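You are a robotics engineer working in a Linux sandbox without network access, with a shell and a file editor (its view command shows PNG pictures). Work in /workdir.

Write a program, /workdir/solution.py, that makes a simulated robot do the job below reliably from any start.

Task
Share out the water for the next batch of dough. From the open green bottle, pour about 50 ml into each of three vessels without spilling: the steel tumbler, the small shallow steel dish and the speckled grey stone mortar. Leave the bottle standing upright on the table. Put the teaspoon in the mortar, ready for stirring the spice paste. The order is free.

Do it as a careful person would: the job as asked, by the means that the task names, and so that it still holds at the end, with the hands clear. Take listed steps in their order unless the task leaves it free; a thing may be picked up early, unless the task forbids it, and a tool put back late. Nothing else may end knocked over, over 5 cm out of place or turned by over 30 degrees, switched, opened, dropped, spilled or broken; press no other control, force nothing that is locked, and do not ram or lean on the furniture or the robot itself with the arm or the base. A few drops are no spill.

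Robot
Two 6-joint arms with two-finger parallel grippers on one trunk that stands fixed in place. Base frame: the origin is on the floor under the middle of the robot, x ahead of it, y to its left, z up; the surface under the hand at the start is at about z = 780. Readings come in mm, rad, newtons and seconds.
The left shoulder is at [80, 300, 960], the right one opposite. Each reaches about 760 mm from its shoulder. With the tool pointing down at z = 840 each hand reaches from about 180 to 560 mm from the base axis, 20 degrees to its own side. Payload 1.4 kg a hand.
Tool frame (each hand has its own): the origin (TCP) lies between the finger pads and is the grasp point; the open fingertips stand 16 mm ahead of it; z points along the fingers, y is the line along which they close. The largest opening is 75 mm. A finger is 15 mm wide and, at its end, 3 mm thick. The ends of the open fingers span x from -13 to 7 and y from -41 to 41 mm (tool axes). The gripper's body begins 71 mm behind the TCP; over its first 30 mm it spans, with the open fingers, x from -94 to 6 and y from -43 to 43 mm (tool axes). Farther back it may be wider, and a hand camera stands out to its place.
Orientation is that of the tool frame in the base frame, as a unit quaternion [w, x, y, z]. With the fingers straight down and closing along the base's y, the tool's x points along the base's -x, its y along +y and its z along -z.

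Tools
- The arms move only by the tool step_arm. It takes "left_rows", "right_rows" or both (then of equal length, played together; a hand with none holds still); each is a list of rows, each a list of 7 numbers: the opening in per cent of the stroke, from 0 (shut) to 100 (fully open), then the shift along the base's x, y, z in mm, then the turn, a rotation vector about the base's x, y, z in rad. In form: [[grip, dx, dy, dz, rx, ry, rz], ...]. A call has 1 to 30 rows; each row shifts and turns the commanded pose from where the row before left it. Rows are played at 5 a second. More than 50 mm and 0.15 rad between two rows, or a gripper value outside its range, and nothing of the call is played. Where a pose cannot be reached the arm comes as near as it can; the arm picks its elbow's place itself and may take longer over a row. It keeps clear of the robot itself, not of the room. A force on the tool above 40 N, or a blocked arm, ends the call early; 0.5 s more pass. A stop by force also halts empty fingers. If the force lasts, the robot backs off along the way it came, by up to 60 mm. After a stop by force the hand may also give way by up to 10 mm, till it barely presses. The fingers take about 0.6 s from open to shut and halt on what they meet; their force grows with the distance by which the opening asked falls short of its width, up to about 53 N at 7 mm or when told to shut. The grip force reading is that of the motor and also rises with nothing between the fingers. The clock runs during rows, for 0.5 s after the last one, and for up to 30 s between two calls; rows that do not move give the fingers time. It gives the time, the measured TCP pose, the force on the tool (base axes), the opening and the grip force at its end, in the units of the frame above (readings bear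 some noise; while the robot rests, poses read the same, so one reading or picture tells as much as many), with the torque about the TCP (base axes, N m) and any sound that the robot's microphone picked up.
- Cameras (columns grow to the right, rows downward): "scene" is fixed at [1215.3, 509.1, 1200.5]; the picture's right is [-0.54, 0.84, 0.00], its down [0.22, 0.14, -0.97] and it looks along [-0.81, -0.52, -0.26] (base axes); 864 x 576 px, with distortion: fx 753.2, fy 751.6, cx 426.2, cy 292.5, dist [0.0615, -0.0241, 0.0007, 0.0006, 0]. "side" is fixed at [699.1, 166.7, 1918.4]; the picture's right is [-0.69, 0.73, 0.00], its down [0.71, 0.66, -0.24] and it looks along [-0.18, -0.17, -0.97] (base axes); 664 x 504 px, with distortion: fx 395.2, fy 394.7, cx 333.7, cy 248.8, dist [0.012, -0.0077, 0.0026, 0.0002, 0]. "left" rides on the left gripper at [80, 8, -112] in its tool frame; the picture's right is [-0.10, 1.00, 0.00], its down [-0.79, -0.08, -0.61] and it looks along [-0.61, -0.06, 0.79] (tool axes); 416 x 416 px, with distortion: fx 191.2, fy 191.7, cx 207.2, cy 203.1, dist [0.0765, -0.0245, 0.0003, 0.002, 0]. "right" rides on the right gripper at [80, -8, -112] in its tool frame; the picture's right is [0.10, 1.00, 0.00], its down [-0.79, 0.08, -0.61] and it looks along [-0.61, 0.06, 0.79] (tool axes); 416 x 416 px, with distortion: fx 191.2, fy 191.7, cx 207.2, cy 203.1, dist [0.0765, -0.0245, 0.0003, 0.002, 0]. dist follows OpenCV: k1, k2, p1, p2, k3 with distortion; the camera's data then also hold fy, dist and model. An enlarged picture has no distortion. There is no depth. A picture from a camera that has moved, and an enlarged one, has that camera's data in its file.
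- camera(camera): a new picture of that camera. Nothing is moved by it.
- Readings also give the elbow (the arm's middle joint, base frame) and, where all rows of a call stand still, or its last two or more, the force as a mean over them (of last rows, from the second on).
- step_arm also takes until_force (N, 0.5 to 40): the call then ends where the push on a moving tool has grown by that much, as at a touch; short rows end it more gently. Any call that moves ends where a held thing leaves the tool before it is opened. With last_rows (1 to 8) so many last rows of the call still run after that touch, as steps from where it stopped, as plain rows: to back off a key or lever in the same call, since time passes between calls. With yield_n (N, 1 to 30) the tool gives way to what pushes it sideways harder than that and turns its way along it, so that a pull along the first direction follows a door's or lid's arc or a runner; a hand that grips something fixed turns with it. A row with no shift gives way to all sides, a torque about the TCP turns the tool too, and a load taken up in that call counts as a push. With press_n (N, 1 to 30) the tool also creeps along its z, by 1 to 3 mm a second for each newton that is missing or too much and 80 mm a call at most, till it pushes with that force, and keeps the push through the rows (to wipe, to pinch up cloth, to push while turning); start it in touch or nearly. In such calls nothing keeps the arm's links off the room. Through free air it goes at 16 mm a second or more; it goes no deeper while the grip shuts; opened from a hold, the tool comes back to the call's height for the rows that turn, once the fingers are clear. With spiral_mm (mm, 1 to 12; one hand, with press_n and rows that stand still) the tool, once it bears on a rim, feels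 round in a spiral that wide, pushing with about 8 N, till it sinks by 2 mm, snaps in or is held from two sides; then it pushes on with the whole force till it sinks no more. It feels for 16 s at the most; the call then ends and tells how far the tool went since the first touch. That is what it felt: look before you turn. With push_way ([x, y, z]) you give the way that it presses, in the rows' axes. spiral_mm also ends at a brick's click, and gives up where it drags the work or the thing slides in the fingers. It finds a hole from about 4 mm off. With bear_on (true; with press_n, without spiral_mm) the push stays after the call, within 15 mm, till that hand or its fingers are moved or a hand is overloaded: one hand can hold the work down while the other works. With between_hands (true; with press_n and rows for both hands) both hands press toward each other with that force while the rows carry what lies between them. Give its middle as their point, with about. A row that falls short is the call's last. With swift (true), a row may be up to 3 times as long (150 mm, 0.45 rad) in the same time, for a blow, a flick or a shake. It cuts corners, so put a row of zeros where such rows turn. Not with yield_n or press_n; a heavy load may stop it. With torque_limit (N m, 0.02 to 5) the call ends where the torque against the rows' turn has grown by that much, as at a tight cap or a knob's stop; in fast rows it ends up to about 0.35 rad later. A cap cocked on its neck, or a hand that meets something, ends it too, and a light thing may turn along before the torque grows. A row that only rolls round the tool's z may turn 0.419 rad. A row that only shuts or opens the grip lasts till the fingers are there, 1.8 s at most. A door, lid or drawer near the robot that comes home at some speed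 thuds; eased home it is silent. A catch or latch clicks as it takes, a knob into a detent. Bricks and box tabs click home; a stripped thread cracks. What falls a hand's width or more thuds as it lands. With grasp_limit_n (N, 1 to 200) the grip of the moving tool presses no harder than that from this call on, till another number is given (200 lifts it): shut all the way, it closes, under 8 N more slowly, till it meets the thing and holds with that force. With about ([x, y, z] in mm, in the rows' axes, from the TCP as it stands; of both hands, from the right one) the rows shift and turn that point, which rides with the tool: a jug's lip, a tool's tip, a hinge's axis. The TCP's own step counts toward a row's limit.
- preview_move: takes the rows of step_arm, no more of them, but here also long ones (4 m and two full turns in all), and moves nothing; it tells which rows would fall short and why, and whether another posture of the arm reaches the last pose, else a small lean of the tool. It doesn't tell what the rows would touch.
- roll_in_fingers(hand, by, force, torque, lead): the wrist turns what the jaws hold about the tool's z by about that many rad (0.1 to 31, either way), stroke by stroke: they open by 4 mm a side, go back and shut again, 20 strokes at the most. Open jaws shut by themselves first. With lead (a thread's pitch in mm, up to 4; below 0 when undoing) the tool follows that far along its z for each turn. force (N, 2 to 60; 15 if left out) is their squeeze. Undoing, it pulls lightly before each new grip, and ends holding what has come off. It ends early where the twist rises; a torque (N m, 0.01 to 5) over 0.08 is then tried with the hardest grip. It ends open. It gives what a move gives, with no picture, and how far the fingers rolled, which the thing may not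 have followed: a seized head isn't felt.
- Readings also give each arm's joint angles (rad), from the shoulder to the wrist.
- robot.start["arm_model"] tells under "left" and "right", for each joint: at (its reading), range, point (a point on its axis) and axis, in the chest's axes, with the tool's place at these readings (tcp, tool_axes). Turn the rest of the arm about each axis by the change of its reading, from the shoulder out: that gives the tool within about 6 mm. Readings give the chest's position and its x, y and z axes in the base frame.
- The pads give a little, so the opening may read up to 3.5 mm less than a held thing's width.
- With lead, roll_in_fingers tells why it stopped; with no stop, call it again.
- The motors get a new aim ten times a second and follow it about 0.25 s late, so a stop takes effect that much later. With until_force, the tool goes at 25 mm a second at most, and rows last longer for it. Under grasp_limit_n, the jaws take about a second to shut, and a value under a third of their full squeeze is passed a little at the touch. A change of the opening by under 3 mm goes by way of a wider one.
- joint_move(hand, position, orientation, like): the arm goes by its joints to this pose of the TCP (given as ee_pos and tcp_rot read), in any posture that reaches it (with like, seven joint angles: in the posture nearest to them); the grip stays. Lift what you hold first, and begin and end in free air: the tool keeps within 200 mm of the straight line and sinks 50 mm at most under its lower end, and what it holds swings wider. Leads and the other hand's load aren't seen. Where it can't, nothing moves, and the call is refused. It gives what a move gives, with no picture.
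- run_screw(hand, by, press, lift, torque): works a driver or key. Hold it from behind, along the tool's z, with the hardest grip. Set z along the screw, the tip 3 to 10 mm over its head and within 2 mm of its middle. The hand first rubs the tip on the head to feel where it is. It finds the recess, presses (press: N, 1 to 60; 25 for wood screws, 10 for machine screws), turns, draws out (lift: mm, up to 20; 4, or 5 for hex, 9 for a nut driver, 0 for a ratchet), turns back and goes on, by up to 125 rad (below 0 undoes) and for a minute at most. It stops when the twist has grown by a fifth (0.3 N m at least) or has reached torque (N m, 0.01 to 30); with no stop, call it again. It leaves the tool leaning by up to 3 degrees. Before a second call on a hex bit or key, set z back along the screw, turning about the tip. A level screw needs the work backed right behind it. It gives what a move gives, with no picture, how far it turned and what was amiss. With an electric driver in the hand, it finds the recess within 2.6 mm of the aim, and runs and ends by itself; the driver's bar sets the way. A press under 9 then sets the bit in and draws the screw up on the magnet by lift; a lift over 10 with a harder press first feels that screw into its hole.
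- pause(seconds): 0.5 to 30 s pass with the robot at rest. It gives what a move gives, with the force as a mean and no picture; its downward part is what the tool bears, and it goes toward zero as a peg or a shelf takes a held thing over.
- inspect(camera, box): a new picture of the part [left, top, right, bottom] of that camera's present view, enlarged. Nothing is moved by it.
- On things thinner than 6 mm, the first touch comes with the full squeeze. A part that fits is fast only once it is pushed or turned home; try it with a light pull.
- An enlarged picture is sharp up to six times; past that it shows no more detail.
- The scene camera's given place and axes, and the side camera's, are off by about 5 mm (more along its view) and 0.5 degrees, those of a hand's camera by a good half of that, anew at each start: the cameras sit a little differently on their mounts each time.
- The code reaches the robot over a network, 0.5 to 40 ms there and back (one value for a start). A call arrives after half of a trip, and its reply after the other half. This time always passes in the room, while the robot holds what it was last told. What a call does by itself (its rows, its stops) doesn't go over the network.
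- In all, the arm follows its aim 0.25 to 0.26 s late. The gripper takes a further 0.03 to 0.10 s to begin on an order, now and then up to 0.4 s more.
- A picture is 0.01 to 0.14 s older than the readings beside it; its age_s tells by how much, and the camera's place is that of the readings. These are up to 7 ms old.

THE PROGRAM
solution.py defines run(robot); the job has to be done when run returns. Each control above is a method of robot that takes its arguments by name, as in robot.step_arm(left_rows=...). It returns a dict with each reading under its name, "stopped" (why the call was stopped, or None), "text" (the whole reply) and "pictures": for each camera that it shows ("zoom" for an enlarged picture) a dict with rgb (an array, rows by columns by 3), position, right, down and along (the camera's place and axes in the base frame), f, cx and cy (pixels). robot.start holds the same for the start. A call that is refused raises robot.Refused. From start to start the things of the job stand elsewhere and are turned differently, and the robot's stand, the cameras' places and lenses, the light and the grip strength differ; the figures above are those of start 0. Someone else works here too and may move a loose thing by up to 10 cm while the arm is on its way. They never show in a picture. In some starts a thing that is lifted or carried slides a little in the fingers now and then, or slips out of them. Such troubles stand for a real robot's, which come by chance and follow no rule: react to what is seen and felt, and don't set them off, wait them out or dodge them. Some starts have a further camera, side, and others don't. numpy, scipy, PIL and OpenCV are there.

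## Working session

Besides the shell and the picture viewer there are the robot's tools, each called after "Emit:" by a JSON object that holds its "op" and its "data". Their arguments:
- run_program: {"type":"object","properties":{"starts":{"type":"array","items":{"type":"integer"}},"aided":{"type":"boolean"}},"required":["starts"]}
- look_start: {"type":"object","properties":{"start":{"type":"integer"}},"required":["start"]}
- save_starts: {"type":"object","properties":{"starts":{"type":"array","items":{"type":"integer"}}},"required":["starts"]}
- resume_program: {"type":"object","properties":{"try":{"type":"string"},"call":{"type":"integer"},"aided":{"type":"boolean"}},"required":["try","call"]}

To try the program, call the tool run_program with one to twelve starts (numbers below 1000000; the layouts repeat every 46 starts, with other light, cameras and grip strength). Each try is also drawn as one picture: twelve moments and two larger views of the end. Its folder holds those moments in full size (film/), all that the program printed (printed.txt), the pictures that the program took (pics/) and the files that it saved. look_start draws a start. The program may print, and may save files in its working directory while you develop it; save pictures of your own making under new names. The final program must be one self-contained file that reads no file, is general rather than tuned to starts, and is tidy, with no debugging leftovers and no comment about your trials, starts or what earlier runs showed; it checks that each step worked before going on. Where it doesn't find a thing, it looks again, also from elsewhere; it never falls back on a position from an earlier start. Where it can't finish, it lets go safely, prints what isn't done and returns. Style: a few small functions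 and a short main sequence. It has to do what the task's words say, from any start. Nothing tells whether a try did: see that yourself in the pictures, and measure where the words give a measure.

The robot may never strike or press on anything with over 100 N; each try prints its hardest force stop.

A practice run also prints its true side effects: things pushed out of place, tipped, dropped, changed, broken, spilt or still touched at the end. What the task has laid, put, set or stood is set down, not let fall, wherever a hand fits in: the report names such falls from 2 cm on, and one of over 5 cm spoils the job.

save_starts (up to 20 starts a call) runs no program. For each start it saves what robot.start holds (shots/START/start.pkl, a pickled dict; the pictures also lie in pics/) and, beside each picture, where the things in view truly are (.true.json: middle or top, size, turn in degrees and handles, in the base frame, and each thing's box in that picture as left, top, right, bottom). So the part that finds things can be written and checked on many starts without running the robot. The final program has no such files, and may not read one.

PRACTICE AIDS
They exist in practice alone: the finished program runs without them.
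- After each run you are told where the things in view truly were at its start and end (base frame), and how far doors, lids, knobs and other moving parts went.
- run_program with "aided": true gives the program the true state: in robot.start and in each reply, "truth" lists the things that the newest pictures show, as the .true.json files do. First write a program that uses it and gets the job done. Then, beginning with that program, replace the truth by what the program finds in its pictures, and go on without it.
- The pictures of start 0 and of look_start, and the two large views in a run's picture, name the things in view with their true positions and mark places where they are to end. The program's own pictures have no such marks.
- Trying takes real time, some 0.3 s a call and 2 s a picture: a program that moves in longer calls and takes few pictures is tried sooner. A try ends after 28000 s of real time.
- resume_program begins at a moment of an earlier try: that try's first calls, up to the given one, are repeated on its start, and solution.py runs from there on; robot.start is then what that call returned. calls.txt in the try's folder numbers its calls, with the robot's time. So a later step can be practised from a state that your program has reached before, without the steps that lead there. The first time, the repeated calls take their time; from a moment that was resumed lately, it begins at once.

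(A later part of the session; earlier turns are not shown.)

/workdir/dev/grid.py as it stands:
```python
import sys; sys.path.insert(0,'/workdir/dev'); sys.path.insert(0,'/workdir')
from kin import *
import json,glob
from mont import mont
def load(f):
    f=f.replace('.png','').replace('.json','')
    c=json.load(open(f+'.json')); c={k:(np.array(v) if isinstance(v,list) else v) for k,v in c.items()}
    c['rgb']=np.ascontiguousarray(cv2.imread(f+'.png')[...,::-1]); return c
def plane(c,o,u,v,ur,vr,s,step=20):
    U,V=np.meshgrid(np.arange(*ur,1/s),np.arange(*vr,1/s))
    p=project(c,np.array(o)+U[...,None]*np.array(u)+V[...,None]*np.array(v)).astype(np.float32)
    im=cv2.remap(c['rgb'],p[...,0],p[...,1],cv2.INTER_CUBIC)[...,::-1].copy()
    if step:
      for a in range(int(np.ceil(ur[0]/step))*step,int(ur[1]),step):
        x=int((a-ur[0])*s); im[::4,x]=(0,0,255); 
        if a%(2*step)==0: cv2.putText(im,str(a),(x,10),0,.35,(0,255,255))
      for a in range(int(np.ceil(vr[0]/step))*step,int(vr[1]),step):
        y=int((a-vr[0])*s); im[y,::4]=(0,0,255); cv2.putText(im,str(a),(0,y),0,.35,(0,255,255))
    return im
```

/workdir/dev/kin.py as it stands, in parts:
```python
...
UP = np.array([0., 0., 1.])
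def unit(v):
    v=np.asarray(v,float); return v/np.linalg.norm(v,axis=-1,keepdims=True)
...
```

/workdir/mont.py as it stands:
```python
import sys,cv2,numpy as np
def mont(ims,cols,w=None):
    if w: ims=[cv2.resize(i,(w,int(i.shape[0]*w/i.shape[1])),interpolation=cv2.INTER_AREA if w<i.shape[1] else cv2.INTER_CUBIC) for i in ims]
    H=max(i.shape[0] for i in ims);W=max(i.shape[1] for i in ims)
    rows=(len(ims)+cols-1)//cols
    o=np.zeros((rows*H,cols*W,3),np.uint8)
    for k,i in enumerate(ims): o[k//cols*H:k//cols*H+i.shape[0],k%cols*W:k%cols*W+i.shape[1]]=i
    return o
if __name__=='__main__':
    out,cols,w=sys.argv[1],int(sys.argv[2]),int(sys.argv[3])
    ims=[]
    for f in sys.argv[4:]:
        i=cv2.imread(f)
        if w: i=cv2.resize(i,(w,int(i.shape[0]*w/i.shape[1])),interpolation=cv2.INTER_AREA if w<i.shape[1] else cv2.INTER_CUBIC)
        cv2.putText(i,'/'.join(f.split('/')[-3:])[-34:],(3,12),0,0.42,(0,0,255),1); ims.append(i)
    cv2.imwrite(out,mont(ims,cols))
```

View /workdir/v/a.png

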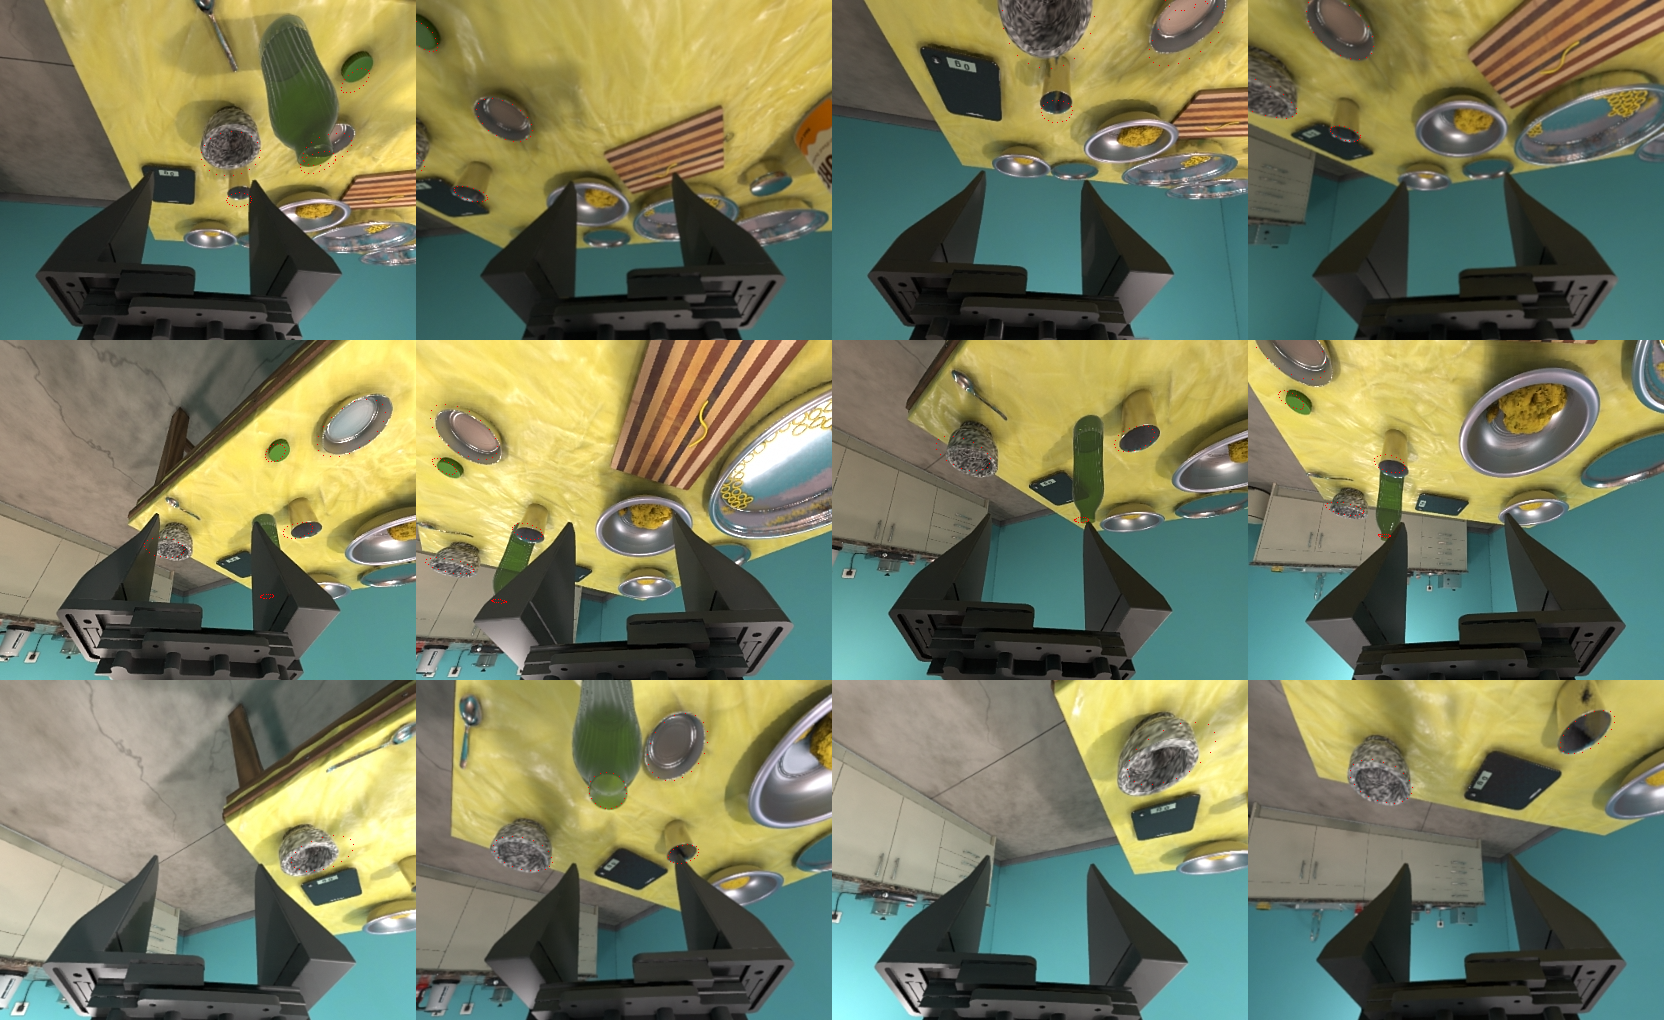

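```bash
cd /workdir; python3 - <<'E'
import sys; sys.path.insert(0,'dev')
from grid import *
d='runs/003_start0/pics/'
ims=[]
for k,xy,w in ((4,(511,-135),50),(5,(434,46),60),(6,(457,-432),75)):
    c=load(d+f'00{k}_zoom'); o=np.array([*xy,780.]); v=unit((o-c['position'])*[1,1,0]); u=np.cross(v,UP)
    ims.append(plane(c,o,u,-UP,(-w,w),(-110,30),4,10))
a=np.hstack(ims)
c=load(d+'007_zoom'); b=plane(c,[298,-422,780],[0,1,0],-UP,(-90,95),(-30,20),8,10)
cv2.imwrite('v/a.png',np.vstack([a,b]))
E
```

```text
(no output)
```

View /workdir/v/a.png

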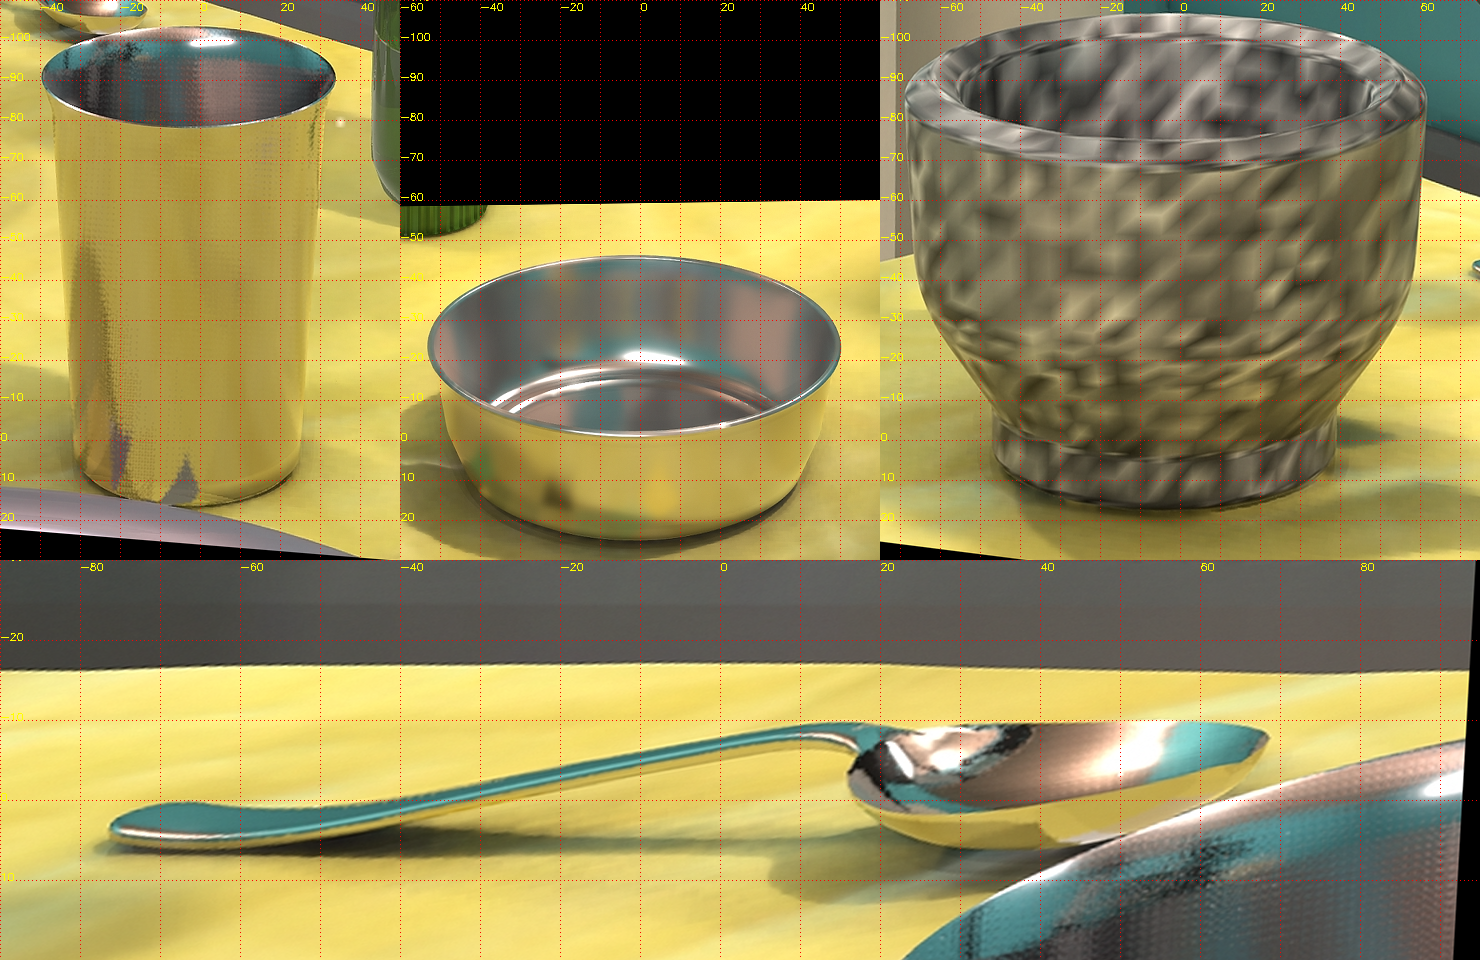

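```bash
cd /workdir; ls; ls dev runs; cat dev/kin.py; cat dev/util.py; cat dev/grid.py; cat summ.py mont.py
```

```text
dev
mont.py
pics
prof.py
runs
shots
solution.py
start0
summ.py
v
dev:
e1.py
e2.py
e3.py
e4.py
e5.py
grid.py
kin.py
util.py

runs:
003_start0
004_start22
005_start4
006_start35
007_start35
008_start1
008_start17
008_start18
008_start2
008_start29
008_start6
import numpy as np, cv2, time
from scipy.spatial.transform import Rotation as Rot
UP = np.array([0., 0., 1.])
def unit(v):
    v=np.asarray(v,float); return v/np.linalg.norm(v,axis=-1,keepdims=True)
def rotvec(v): return Rot.from_rotvec(v).as_matrix()
def from_quat(q): return Rot.from_quat([q[1],q[2],q[3],q[0]]).as_matrix()
def to_quat(R):
    q=Rot.from_matrix(R).as_quat(); return [q[3],q[0],q[1],q[2]]
UPPER,FORE,BEND,WRIST,AHEAD,ASIDE=264.,252.3,0.2405,74.,166.4,44.1
LIM=np.array([[-2.58,3.02],[-1.536,2.059],[.035,3.054],[-1.536,1.536],[.035,3.107],[-2.059,2.059]])
def fk(hand,q):
    """q (...,6) in right-arm convention; returns shoulder, elbow, j4, wrist, tcp, R"""
    s=1. if hand=='right' else -1.
    q=np.asarray(q,float)
    a=s*q[...,0]; z0=np.zeros_like(a)
    e=np.stack([np.cos(a),np.sin(a),z0],-1); n=np.stack([-np.sin(a),np.cos(a),z0],-1)
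    d=lambda t: np.sin(t)[...,None]*e+np.cos(t)[...,None]*UP
    sh=np.array([60,-300*s,960.])+20*e
    el=sh+UPPER*d(q[...,1]); j4=el+FORE*d(q[...,1]+q[...,2]-BEND)
    t=q[...,1]+q[...,2]+q[...,3]
    w=j4+WRIST*d(t)
    x0=d(t+np.pi/2)
    b=(s*(q[...,4]-np.pi/2))[...,None]; c=(s*q[...,5])[...,None]
    z=np.cos(b)*d(t)-np.sin(b)*n; y0=np.cos(b)*n+np.sin(b)*d(t)
    x=np.cos(c)*x0+np.sin(c)*y0; y=np.cos(c)*y0-np.sin(c)*x0
    return sh,el,j4,w,w+AHEAD*z+ASIDE*x,np.stack([x,y,z],-1)
def ik(hand,p,R,flip=1):
    s=1. if hand=='right' else -1.
    x,z=R[...,0],R[...,2]
    w=p-AHEAD*z-ASIDE*x-np.array([60,-300*s,960.])
    a=np.arctan2(w[...,1],w[...,0]); z0=np.zeros_like(a)
    e=np.stack([np.cos(a),np.sin(a),z0],-1); n=np.stack([-np.sin(a),np.cos(a),z0],-1)
    dot=lambda u,v:(u*v).sum(-1)
    b=-np.arcsin(np.clip(dot(z,n),-1,1))
    t=np.arctan2(dot(z,e),z[...,2]); t=np.where(t<-1,t+2*np.pi,t)
    d=lambda t: np.sin(t)[...,None]*e+np.cos(t)[...,None]*UP
    x0=d(t+np.pi/2); y0=np.cos(b)[...,None]*n+np.sin(b)[...,None]*d(t)
    c=np.arctan2(dot(x,y0),dot(x,x0))
    r=dot(w,e)-20-WRIST*np.sin(t); h=w[...,2]-WRIST*np.cos(t)
    k=(r*r+h*h-UPPER**2-FORE**2)/(2*UPPER*FORE)
    g=np.arccos(np.clip(k,-1,1))
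    q2=np.arctan2(r,h)-np.arctan2(FORE*np.sin(g),UPPER+FORE*np.cos(g))
    q=np.stack([s*a,q2,g+BEND,t-q2-g-BEND,np.pi/2+s*b,s*c],-1)
    m=np.minimum(np.minimum(q-LIM[:,0],LIM[:,1]-q).min(-1),np.where(k<1,g,1-k))
    return q,m
DOWN=np.diag([-1.,1.,-1.])
def project(cam,P):
    q=(np.asarray(P,float)-cam['position'])@np.array([cam['right'],cam['down'],cam['along']]).T
    z=np.maximum(q[...,2],1e-3); x,y=q[...,0]/z,q[...,1]/z
    if 'dist' in cam:
        k1,k2,p1,p2,_=cam['dist']; r=np.minimum(x*x+y*y,3.); g=1+k1*r+k2*r*r
        x,y=x*g+2*p1*x*y+p2*(r+2*x*x),y*g+p1*(r+2*y*y)+2*p2*x*y
    return np.stack([cam['f']*x+cam['cx'],cam.get('fy',cam['f'])*y+cam['cy']],-1)
class Arm:
    def __init__(s,robot,hand):
        s.robot,s.hand,s.last,s.grip=robot,hand,robot.start,100
        s.p,s.R=s.pose()
    def pose(s): return np.array(s.last[s.hand+'_ee_pos']),from_quat(s.last[s.hand+'_tcp_rot'])
    def follow(s,ps,Rs,mm=30,rad=.12,**kw):
        rows=[]
        for p,R in zip(ps,Rs):
            d=np.asarray(p)-s.p; w=Rot.from_matrix(R@s.R.T).as_rotvec()
            n=max(1,int(np.ceil(max(np.linalg.norm(d)/mm,np.linalg.norm(w)/rad))))
            rows+=[[s.grip,*map(float,d/n),*map(float,w/n)]]*n
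            s.p,s.R=np.array(p,float),R
        for k in range(0,len(rows),30):
            s.last=s.robot.step_arm(**{s.hand+'_rows':rows[k:k+30]},**kw)
            if s.last['stopped']:
                print('STOPPED',s.last['stopped']); s.p,s.R=s.pose(); return False
        return True
    def line(s,p,R=None,**kw): return s.follow([p],[s.R if R is None else R],**kw)
    def swing(s,p,R,**kw):
        q0,_=ik(s.hand,s.p,s.R); q1,m=ik(s.hand,np.array(p,float),R)
        if m<0: print('unreachable',p,q1,m)
        n=max(1,int(np.abs(q1-q0).max()/.07))
        o=fk(s.hand,q0+(q1-q0)*np.linspace(0,1,n+1)[1:,None])
        return s.follow(o[4],o[5],**{'mm':48,'rad':.145,**kw})
    def jaws(s,g,**kw):
        s.grip=g; s.last=s.robot.step_arm(**{s.hand+'_rows':[[g,0,0,0,0,0,0]]*3},**kw)
    def show(s,tag):
        r=s.last;h=s.hand; p,R=s.pose()
        print(tag,r['t'],p,'err',np.round(p-s.p,1),np.round(np.degrees(Rot.from_matrix(R@s.R.T).as_rotvec()),1),'open',r[h+'_opening'],r[h+'_gripper_force'],'F',r[h+'_force'],r[h+'_ft_torque'],[ (k,r[k]) for k in r if 'sound' in k or 'hear' in k])
def zoom(robot,name,cam,P,mm):
    c=project(cam,P); h=mm*cam['f']/((np.asarray(P)-cam['position'])@cam['along'])
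    H,W=cam['rgb'].shape[:2]
    box=[int(max(0,c[0]-h)),int(max(0,c[1]-h)),int(min(W,c[0]+h)),int(min(H,c[1]+h))]
    if box[2]-box[0]<8 or box[3]-box[1]<8: return None
    r=robot.inspect(camera=name,box=box)
    r['pictures']['zoom']['truth']=r.get('truth')
    return r['pictures']['zoom']
def thing(tr,name):
    return next((t for t in tr if name in t['name']),None)
def aim(yaw,pitch):
    return rotvec([0,0,yaw])@rotvec([0,pitch-np.pi/2,0])@DOWN
import pickle
def bottle_R(psi,th,phi): return rotvec([0,0,psi])@rotvec([0,th,0])@rotvec([0,0,phi])
def look_at(eye,P,hand):
    best=None
    for roll in np.radians(np.arange(-180,180,15)):
        a=unit(np.array(P,float)-eye); r=unit(np.cross(a,UP)); d=np.cross(a,r)
        C=np.stack([r,d,a],1)@rotvec([0,0,roll])
        s=1 if hand=='left' else -1
        Ct=np.array([[-.1*s,.995,0],[-.79,-.08*s,-.61],[-.61,-.06*s,.79]]).T
        U,_,V=np.linalg.svd(Ct); Ct=U@V
        R=C@rotvec([-.35,0,0])@Ct.T; p=eye-R@[80,8*s,-112]
        q,m=ik(hand,p,R)
        if best is None or m-.2*abs(roll)>best[0]: best=(m-.2*abs(roll),p,R)
    return best[1:]
import sys; sys.path.insert(0,'/workdir/dev'); sys.path.insert(0,'/workdir')
from kin import *
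import json,glob
from mont import mont
def load(f):
    f=f.replace('.png','').replace('.json','')
    c=json.load(open(f+'.json')); c={k:(np.array(v) if isinstance(v,list) else v) for k,v in c.items()}
    c['rgb']=np.ascontiguousarray(cv2.imread(f+'.png')[...,::-1]); return c
def plane(c,o,u,v,ur,vr,s,step=20):
    U,V=np.meshgrid(np.arange(*ur,1/s),np.arange(*vr,1/s))
    p=project(c,np.array(o)+U[...,None]*np.array(u)+V[...,None]*np.array(v)).astype(np.float32)
    im=cv2.remap(c['rgb'],p[...,0],p[...,1],cv2.INTER_CUBIC)[...,::-1].copy()
    if step:
      for a in range(int(np.ceil(ur[0]/step))*step,int(ur[1]),step):
        x=int((a-ur[0])*s); im[::4,x]=(0,0,255); 
        if a%(2*step)==0: cv2.putText(im,str(a),(x,10),0,.35,(0,255,255))
      for a in range(int(np.ceil(vr[0]/step))*step,int(vr[1]),step):
        y=int((a-vr[0])*s); im[y,::4]=(0,0,255); cv2.putText(im,str(a),(0,y),0,.35,(0,255,255))
    return im
import json,glob,pickle,numpy as np
def truth(s):
    T={}
    for f in glob.glob(f'/workdir/shots/{s}/pics/*.true.json'):
        for t in json.load(open(f))['things']: T[t['name']]=t
    return T
if __name__=='__main__':
  for s in range(36):
    d=pickle.load(open(f'shots/{s}/start.pkl','rb'))
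    T=truth(s)
    o=f"{s:2d} {'S' if 'side' in d['pictures'] else '-'} cam{np.round(d['pictures']['scene']['position']).astype(int).tolist()} "
    for n,k in zip(['green water bottle','steel tumbler','small steel dish','mortar','teaspoon','bottle cap','steel mixing bowl'],'BTDMSCW'):
        t=T.get(n)
        o+=f"{k}({t['centre'][0]:.0f},{t['centre'][1]:.0f}) " if t else f'{k}(None) '
        if k=='S' and t: o+=f"y{t['yaw']:.0f} "
    o+=f" z{T['green water bottle']['foot_top_z'][0]} R{np.round(d['right_ee_pos']).astype(int).tolist()} by{T['striped board']['yaw'] if 'striped board' in T else None}"
    print(o)
  print(truth(1)['work table'], truth(2)['work table'],truth(1)['steel mixing bowl'])
import sys,cv2,numpy as np
def mont(ims,cols,w=None):
    if w: ims=[cv2.resize(i,(w,int(i.shape[0]*w/i.shape[1])),interpolation=cv2.INTER_AREA if w<i.shape[1] else cv2.INTER_CUBIC) for i in ims]
    H=max(i.shape[0] for i in ims);W=max(i.shape[1] for i in ims)
    rows=(len(ims)+cols-1)//cols
    o=np.zeros((rows*H,cols*W,3),np.uint8)
    for k,i in enumerate(ims): o[k//cols*H:k//cols*H+i.shape[0],k%cols*W:k%cols*W+i.shape[1]]=i
    return o
if __name__=='__main__':
    out,cols,w=sys.argv[1],int(sys.argv[2]),int(sys.argv[3])
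    ims=[]
    for f in sys.argv[4:]:
        i=cv2.imread(f)
        if w: i=cv2.resize(i,(w,int(i.shape[0]*w/i.shape[1])),interpolation=cv2.INTER_AREA if w<i.shape[1] else cv2.INTER_CUBIC)
        cv2.putText(i,'/'.join(f.split('/')[-3:])[-34:],(3,12),0,0.42,(0,0,255),1); ims.append(i)
    cv2.imwrite(out,mont(ims,cols))
```

```bash
cd /workdir; python3 summ.py; cat dev/e4.py; cat dev/e5.py
```

```text
 0 S cam[1215, 509, 1200] B(320,-188) T(511,-135) D(434,46) M(457,-432) S(298,-422) y89 C(330,-90) W(None)  z780.0 R[394, -302, 885] by-73.0
 1 S cam[1119, 654, 1254] B(308,-183) T(623,-182) D(476,-1) M(465,-240) S(299,-289) y-145 C(330,-40) W(785,98)  z780.0 R[305, -299, 884] by-73.0
 2 S cam[1421, 1020, 1310] B(711,-112) T(636,-33) D(414,-37) M(788,-402) S(677,-366) y-135 C(474,-148) W(None)  z780.0 R[397, -297, 884] by-28.0
 3 S cam[1147, -725, 1255] B(438,-166) T(610,-122) D(389,73) M(402,-458) S(317,-316) y148 C(330,-40) W(785,98)  z780.0 R[397, -301, 885] by-73.0
 4 S cam[1428, 27, 1189] B(308,-184) T(717,-203) D(430,145) M(469,-465) S(334,-372) y-82 C(330,-40) W(785,98)  z780.0 R[399, -302, 884] by-73.0
 5 S cam[1388, -416, 1252] B(488,-239) T(558,-115) D(399,124) M(410,-483) S(309,-146) y14 C(330,-40) W(785,98)  z780.0 R[305, -300, 884] by-73.0
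 6 S cam[320, -875, 1387] B(425,-228) T(657,-199) D(481,101) M(443,-399) S(322,-334) y-81 C(330,-40) W(785,98)  z780.0 R[496, -300, 874] by-73.0
 7 S cam[1165, 476, 1355] B(275,-125) T(625,-171) D(431,-16) M(452,-289) S(247,-353) y-82 C(280,-40) W(735,98)  z780.0 R[306, -302, 884] by-73.0
 8 S cam[1240, 464, 1345] B(540,-167) T(690,-169) D(451,96) M(458,-346) S(294,-181) y138 C(330,-40) W(785,98)  z780.0 R[305, -300, 884] by-73.0
 9 S cam[1383, 910, 1197] B(344,-145) T(675,-161) D(474,-1) M(444,-454) S(390,-304) y124 C(330,-40) W(785,98)  z780.0 R[397, -303, 884] by-73.0
10 S cam[1278, 381, 1395] B(424,-82) T(577,-96) D(516,50) M(471,-258) S(267,-362) y167 C(280,10) W(735,148)  z780.0 R[306, -299, 884] by-73.0
11 S cam[1399, -126, 1358] B(411,-15) T(601,-225) D(524,70) M(412,-445) S(324,-229) y88 C(330,-40) W(785,98)  z780.0 R[394, -302, 885] by-73.0
12 S cam[1280, 993, 1282] B(432,-223) T(457,-12) D(442,121) M(432,-411) S(272,-314) y46 C(280,10) W(735,148)  z780.0 R[497, -299, 874] by-73.0
13 S cam[1348, -375, 1318] B(331,-145) T(502,-56) D(514,67) M(530,-442) S(308,-258) y33 C(330,-40) W(785,98)  z780.0 R[398, -303, 884] by-73.0
14 S cam[1397, 202, 1271] B(452,-117) T(563,-189) D(412,140) M(534,-422) S(294,-398) y127 C(330,-40) W(785,98)  z780.0 R[398, -300, 885] by-73.0
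15 S cam[1173, -674, 1212] B(472,-185) T(717,-163) D(529,-22) M(432,-421) S(332,-263) y-177 C(330,-90) W(None)  z780.0 R[397, -303, 885] by-73.0
16 S cam[1144, 572, 1274] B(438,-232) T(541,-223) D(483,-46) M(495,-399) S(286,-308) y-129 C(330,-90) W(None)  z780.0 R[378, -407, 885] by-73.0
17 S cam[-573, 634, 1409] B(347,252) T(639,379) D(433,354) M(581,-10) S(369,6) y131 C(262,205) W(486,625)  z780.0 R[398, -300, 884] byNone
18 S cam[1067, 802, 1262] B(286,-134) T(527,101) D(405,45) M(468,-213) S(283,-236) y-2 C(280,110) W(735,248)  z780.0 R[398, -300, 884] by-73.0
19 S cam[1624, -531, 1445] B(367,-118) T(531,-50) D(397,137) M(464,-440) S(272,-109) y-87 C(280,10) W(735,148)  z780.0 R[399, -303, 884] by-73.0
20 S cam[1470, -150, 1169] B(441,-129) T(673,-151) D(527,15) M(459,-533) S(468,-388) y176 C(330,-90) W(None)  z780.0 R[394, -302, 884] by-73.0
21 S cam[1336, -186, 1403] B(366,-75) T(567,-199) D(512,-42) M(363,-482) S(403,-331) y164 C(280,-40) W(735,98)  z780.0 R[400, -300, 885] by-73.0
22 S cam[1361, -400, 1246] B(465,-183) T(604,-217) D(445,56) M(473,-440) S(296,-300) y-121 C(330,-90) W(None)  z780.0 R[394, -299, 885] by-73.0
23 S cam[1285, 291, 1383] B(297,-139) T(696,-178) D(391,138) M(452,-314) S(309,-311) y77 C(330,-40) W(785,98)  z780.0 R[308, -300, 884] by-73.0
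24 S cam[1325, 284, 1298] B(284,-183) T(509,-155) D(441,37) M(516,-371) S(318,-372) y46 C(330,-40) W(785,98)  z780.0 R[398, -303, 885] by-73.0
25 S cam[1084, 704, 1171] B(398,-225) T(656,-229) D(429,-29) M(515,-279) S(288,-156) y-117 C(330,-40) W(785,98)  z780.0 R[378, -407, 885] by-73.0
26 S cam[1574, 596, 1338] B(411,-142) T(586,-127) D(391,57) M(456,-530) S(321,-264) y-99 C(330,-90) W(None)  z780.0 R[398, -301, 884] by-73.0
27 S cam[1220, 989, 1391] B(427,-229) T(607,-109) D(458,97) M(407,-483) S(311,-234) y-74 C(330,-40) W(785,98)  z780.0 R[497, -299, 872] by-73.0
28 S cam[1354, 272, 1279] B(279,-174) T(507,-128) D(396,82) M(397,-471) S(311,-330) y-15 C(330,-40) W(785,98)  z780.0 R[397, -302, 883] by-73.0
29 S cam[2134, 296, 1390] B(400,-210) T(724,-174) D(421,166) M(477,-446) S(286,-393) y-77 C(330,-40) W(785,98)  z780.0 R[496, -300, 875] by-73.0
30 S cam[1336, 376, 1207] B(404,-205) T(682,-135) D(432,38) M(484,-394) S(320,-358) y-77 C(330,-40) W(785,98)  z780.0 R[379, -407, 885] by-73.0
31 S cam[1165, -653, 1191] B(294,-70) T(456,-107) D(414,24) M(453,-442) S(334,-253) y-85 C(280,10) W(735,148)  z780.0 R[398, -299, 885] by-73.0
32 S cam[1489, 694, 1396] B(325,-86) T(560,-166) D(343,149) M(470,-311) S(335,-276) y-102 C(280,10) W(735,148)  z780.0 R[398, -301, 886] by-73.0
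33 S cam[1573, -797, 1192] B(401,-175) T(529,-125) D(515,106) M(415,-445) S(337,-265) y1 C(330,-40) W(785,98)  z780.0 R[397, -303, 885] by-73.0
34 S cam[1316, 346, 1352] B(441,-154) T(689,-127) D(387,114) M(456,-439) S(476,-280) y-152 C(330,-40) W(785,98)  z780.0 R[397, -300, 885] by-73.0
35 S cam[1166, 533, 1336] B(529,-167) T(575,-54) D(360,43) M(487,-520) S(322,-197) y95 C(330,-90) W(None)  z780.0 R[398, -299, 884] by-73.0
{'name': 'work table', 'top': [805.0, 350.0, 780.0], 'size': [1760.0, 1070.0], 'yaw': -90.0} {'name': 'work table', 'top': [534.0, 463.0, 780.0], 'size': [1760.0, 1070.0], 'yaw': -45.0} {'name': 'steel mixing bowl', 'centre': [785.0, 98.0, 821.0], 'size': [271.0, 271.0, 82.0], 'yaw': -90.0, 'tilt': 0, 'foot_top_z': [780.0, 862.0], 'box': [57, 308, 132, 370]}
def run(robot):
    P=robot.start['pictures']; tr=robot.start['truth']
    b=np.array(thing(tr,'water bottle')['centre']); b[2]=780
    A=Arm(robot,'right'); L=Arm(robot,'left')
    al=np.radians(6); H=112
    R=aim(np.radians(0),al); g=b+[0,0,H]
    A.line(A.p+[-40,0,120]); A.swing(g-90*R[:,2]+[0,0,100],R); A.line(g-65*R[:,2]); A.show('pre')
    A.line(g+3*R[:,2],mm=8); A.show('at')
    A.jaws(0,grasp_limit_n=30); A.show('shut')
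    A.line(A.p+[0,0,160],mm=15); A.show('up')
    def level(tag):
        A.last=robot.pause(seconds=1.5)
        z=zoom(robot,'scene',P['scene'],A.pose()[0]-[0,0,80],60); print(tag,thing(z['truth'],'water bottle'))
        robot.inspect(camera='right',box=[100,0,316,200])
    level('first'); home=A.p.copy(),A.R.copy()
    G=aim(0,al); off=np.array([3,0,H])
    m=np.array(thing(tr,'mortar')['centre']); lip=np.array([m[0]-10,m[1]+10,780+140])
    psi,phi=np.radians(-45),np.radians(50)
    def pose(th):
        B=bottle_R(psi,np.radians(th),phi)
        l=lip+[0,0,np.interp(th,[0,30,85],[280,220,0])]
        c=l-bottle_R(psi,np.radians(th),0)@[16.3,0,254]
        return c+B@off,B@G
    A.swing(*pose(0)); A.follow(*zip(*[pose(t) for t in range(5,86,5)])); A.show('85')
    for th in [88,90,92,93,94,95,96,97,98]:
        A.line(*pose(th),rad=.02); A.show(th)
        z=zoom(robot,'scene',P['scene'],lip-[0,0,30],70); print(thing(z['truth'],'water bottle'))
        A.last=robot.pause(seconds=4);
        z=zoom(robot,'scene',P['scene'],lip-[0,0,30],70)
        zoom(robot,'side',P['side'],lip-[0,0,50],90)
        if th==96: print(A.last['text'])
    A.follow(*zip(*[pose(t) for t in range(95,-1,-5)])); A.show('0')
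    A.swing(*home); level('after')
    zoom(robot,'side',P['side'],lip-[0,0,50],90)
import pickle
def run(robot):
    A=Arm(robot,'right'); L=Arm(robot,'left')
    for a in (A,L): a.line(a.p+[0,0,80]); a.line([a.p[0]-40,a.p[1],1090],aim(0,np.radians(70)))
    out=[]
    def shot(n,tag):
        r=robot.camera(camera=n); out.append((tag,n,r['pictures'][n],r['truth'],A.last if n=='right' else L.last)); return r['pictures'][n]
    A.swing([330,-300,1160],aim(0,np.radians(72))); L.swing([330,150,1160],aim(-.2,np.radians(72)))
    shot('right','A');shot('left','A');shot('scene','A')
    if 'side' in robot.start['pictures']: shot('side','A')
    A.swing([430,-250,1200],aim(0.1,np.radians(52))); L.swing([400,130,1200],aim(-.5,np.radians(52)))
    shot('right','B');shot('left','B')
    pickle.dump(out,open('survey.pkl','wb'))
```

View /workdir/start0/pics/000_scene.png

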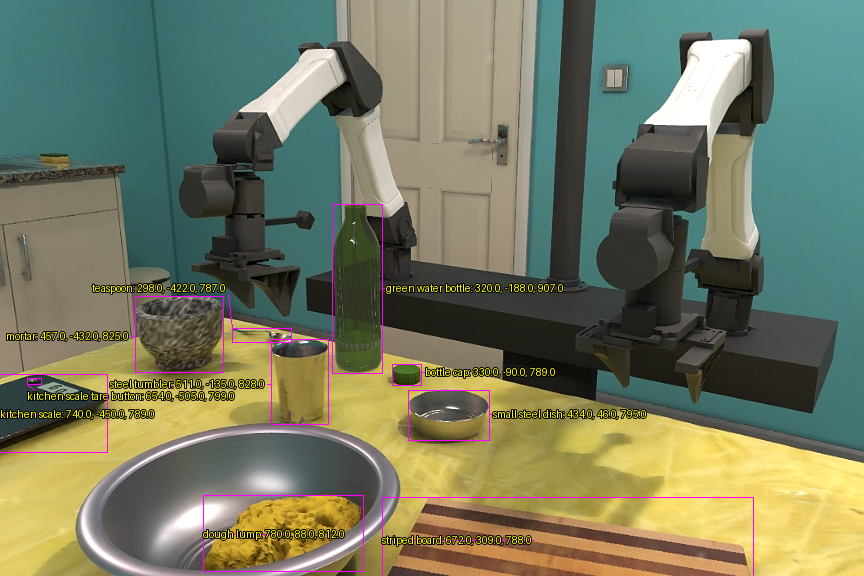

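```bash
cd /workdir; python3 - <<'E'
import pickle,cv2,numpy as np
from mont import mont
for s in (1,6,17):
    o=pickle.load(open(f'runs/008_start{s}/survey.pkl','rb'))
    ims=[cv2.resize(p['rgb'][...,::-1],(int(p['rgb'].shape[1]*416/p['rgb'].shape[0]),416)) for t,n,p,tr,l in o]
    print([(t,n) for t,n,*_ in o])
    hand=[i for i,(t,n,*_) in zip(ims,o) if n in('left','right')]
    oth=[i for i,(t,n,*_) in zip(ims,o) if n not in('left','right')]
    a=np.hstack(hand); b=np.hstack(oth); b=np.pad(b,((0,0),(0,a.shape[1]-b.shape[1]),(0,0)))
    cv2.imwrite(f'v/sv{s}.png',np.vstack([a,b]))
E
```

```text
[('A', 'right'), ('A', 'left'), ('A', 'scene'), ('A', 'side'), ('B', 'right'), ('B', 'left')]
[('A', 'right'), ('A', 'left'), ('A', 'scene'), ('A', 'side'), ('B', 'right'), ('B', 'left')]
[('A', 'right'), ('A', 'left'), ('A', 'scene'), ('A', 'side'), ('B', 'right'), ('B', 'left')]
```

View /workdir/v/sv1.png

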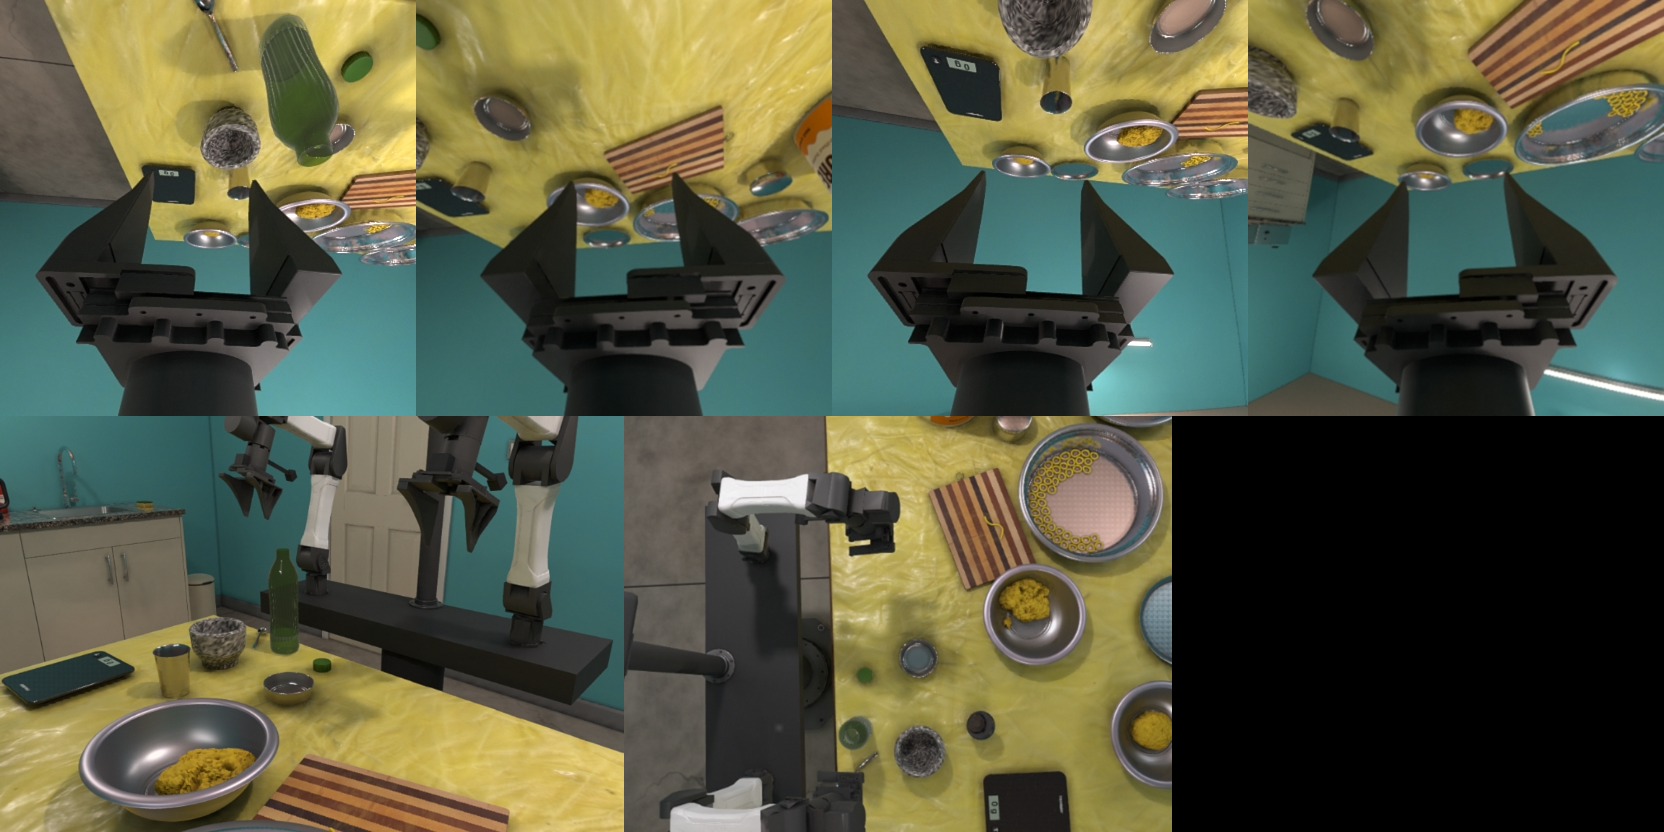

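```bash
cd /workdir; ls runs/007_start35/pics | grep png | tr '\n' ' '; python3 mont.py v/a.png 4 450 runs/007_start35/pics/01[12]_*.png runs/007_start35/pics/07[56]_*.png runs/006_start35/pics/0{06,09,13,19}_*.png
```

```text
000_left.png 000_right.png 000_scene.png 000_side.png 011_zoom.png 012_zoom.png 018_zoom.png 020_zoom.png 021_zoom.png 024_zoom.png 026_zoom.png 027_zoom.png 030_zoom.png 032_zoom.png 033_zoom.png 036_zoom.png 038_zoom.png 039_zoom.png 042_zoom.png 044_zoom.png 045_zoom.png 048_zoom.png 050_zoom.png 051_zoom.png 054_zoom.png 056_zoom.png 057_zoom.png 060_zoom.png 062_zoom.png 063_zoom.png 066_zoom.png 068_zoom.png 069_zoom.png 075_zoom.png 076_zoom.png 077_zoom.png 
```

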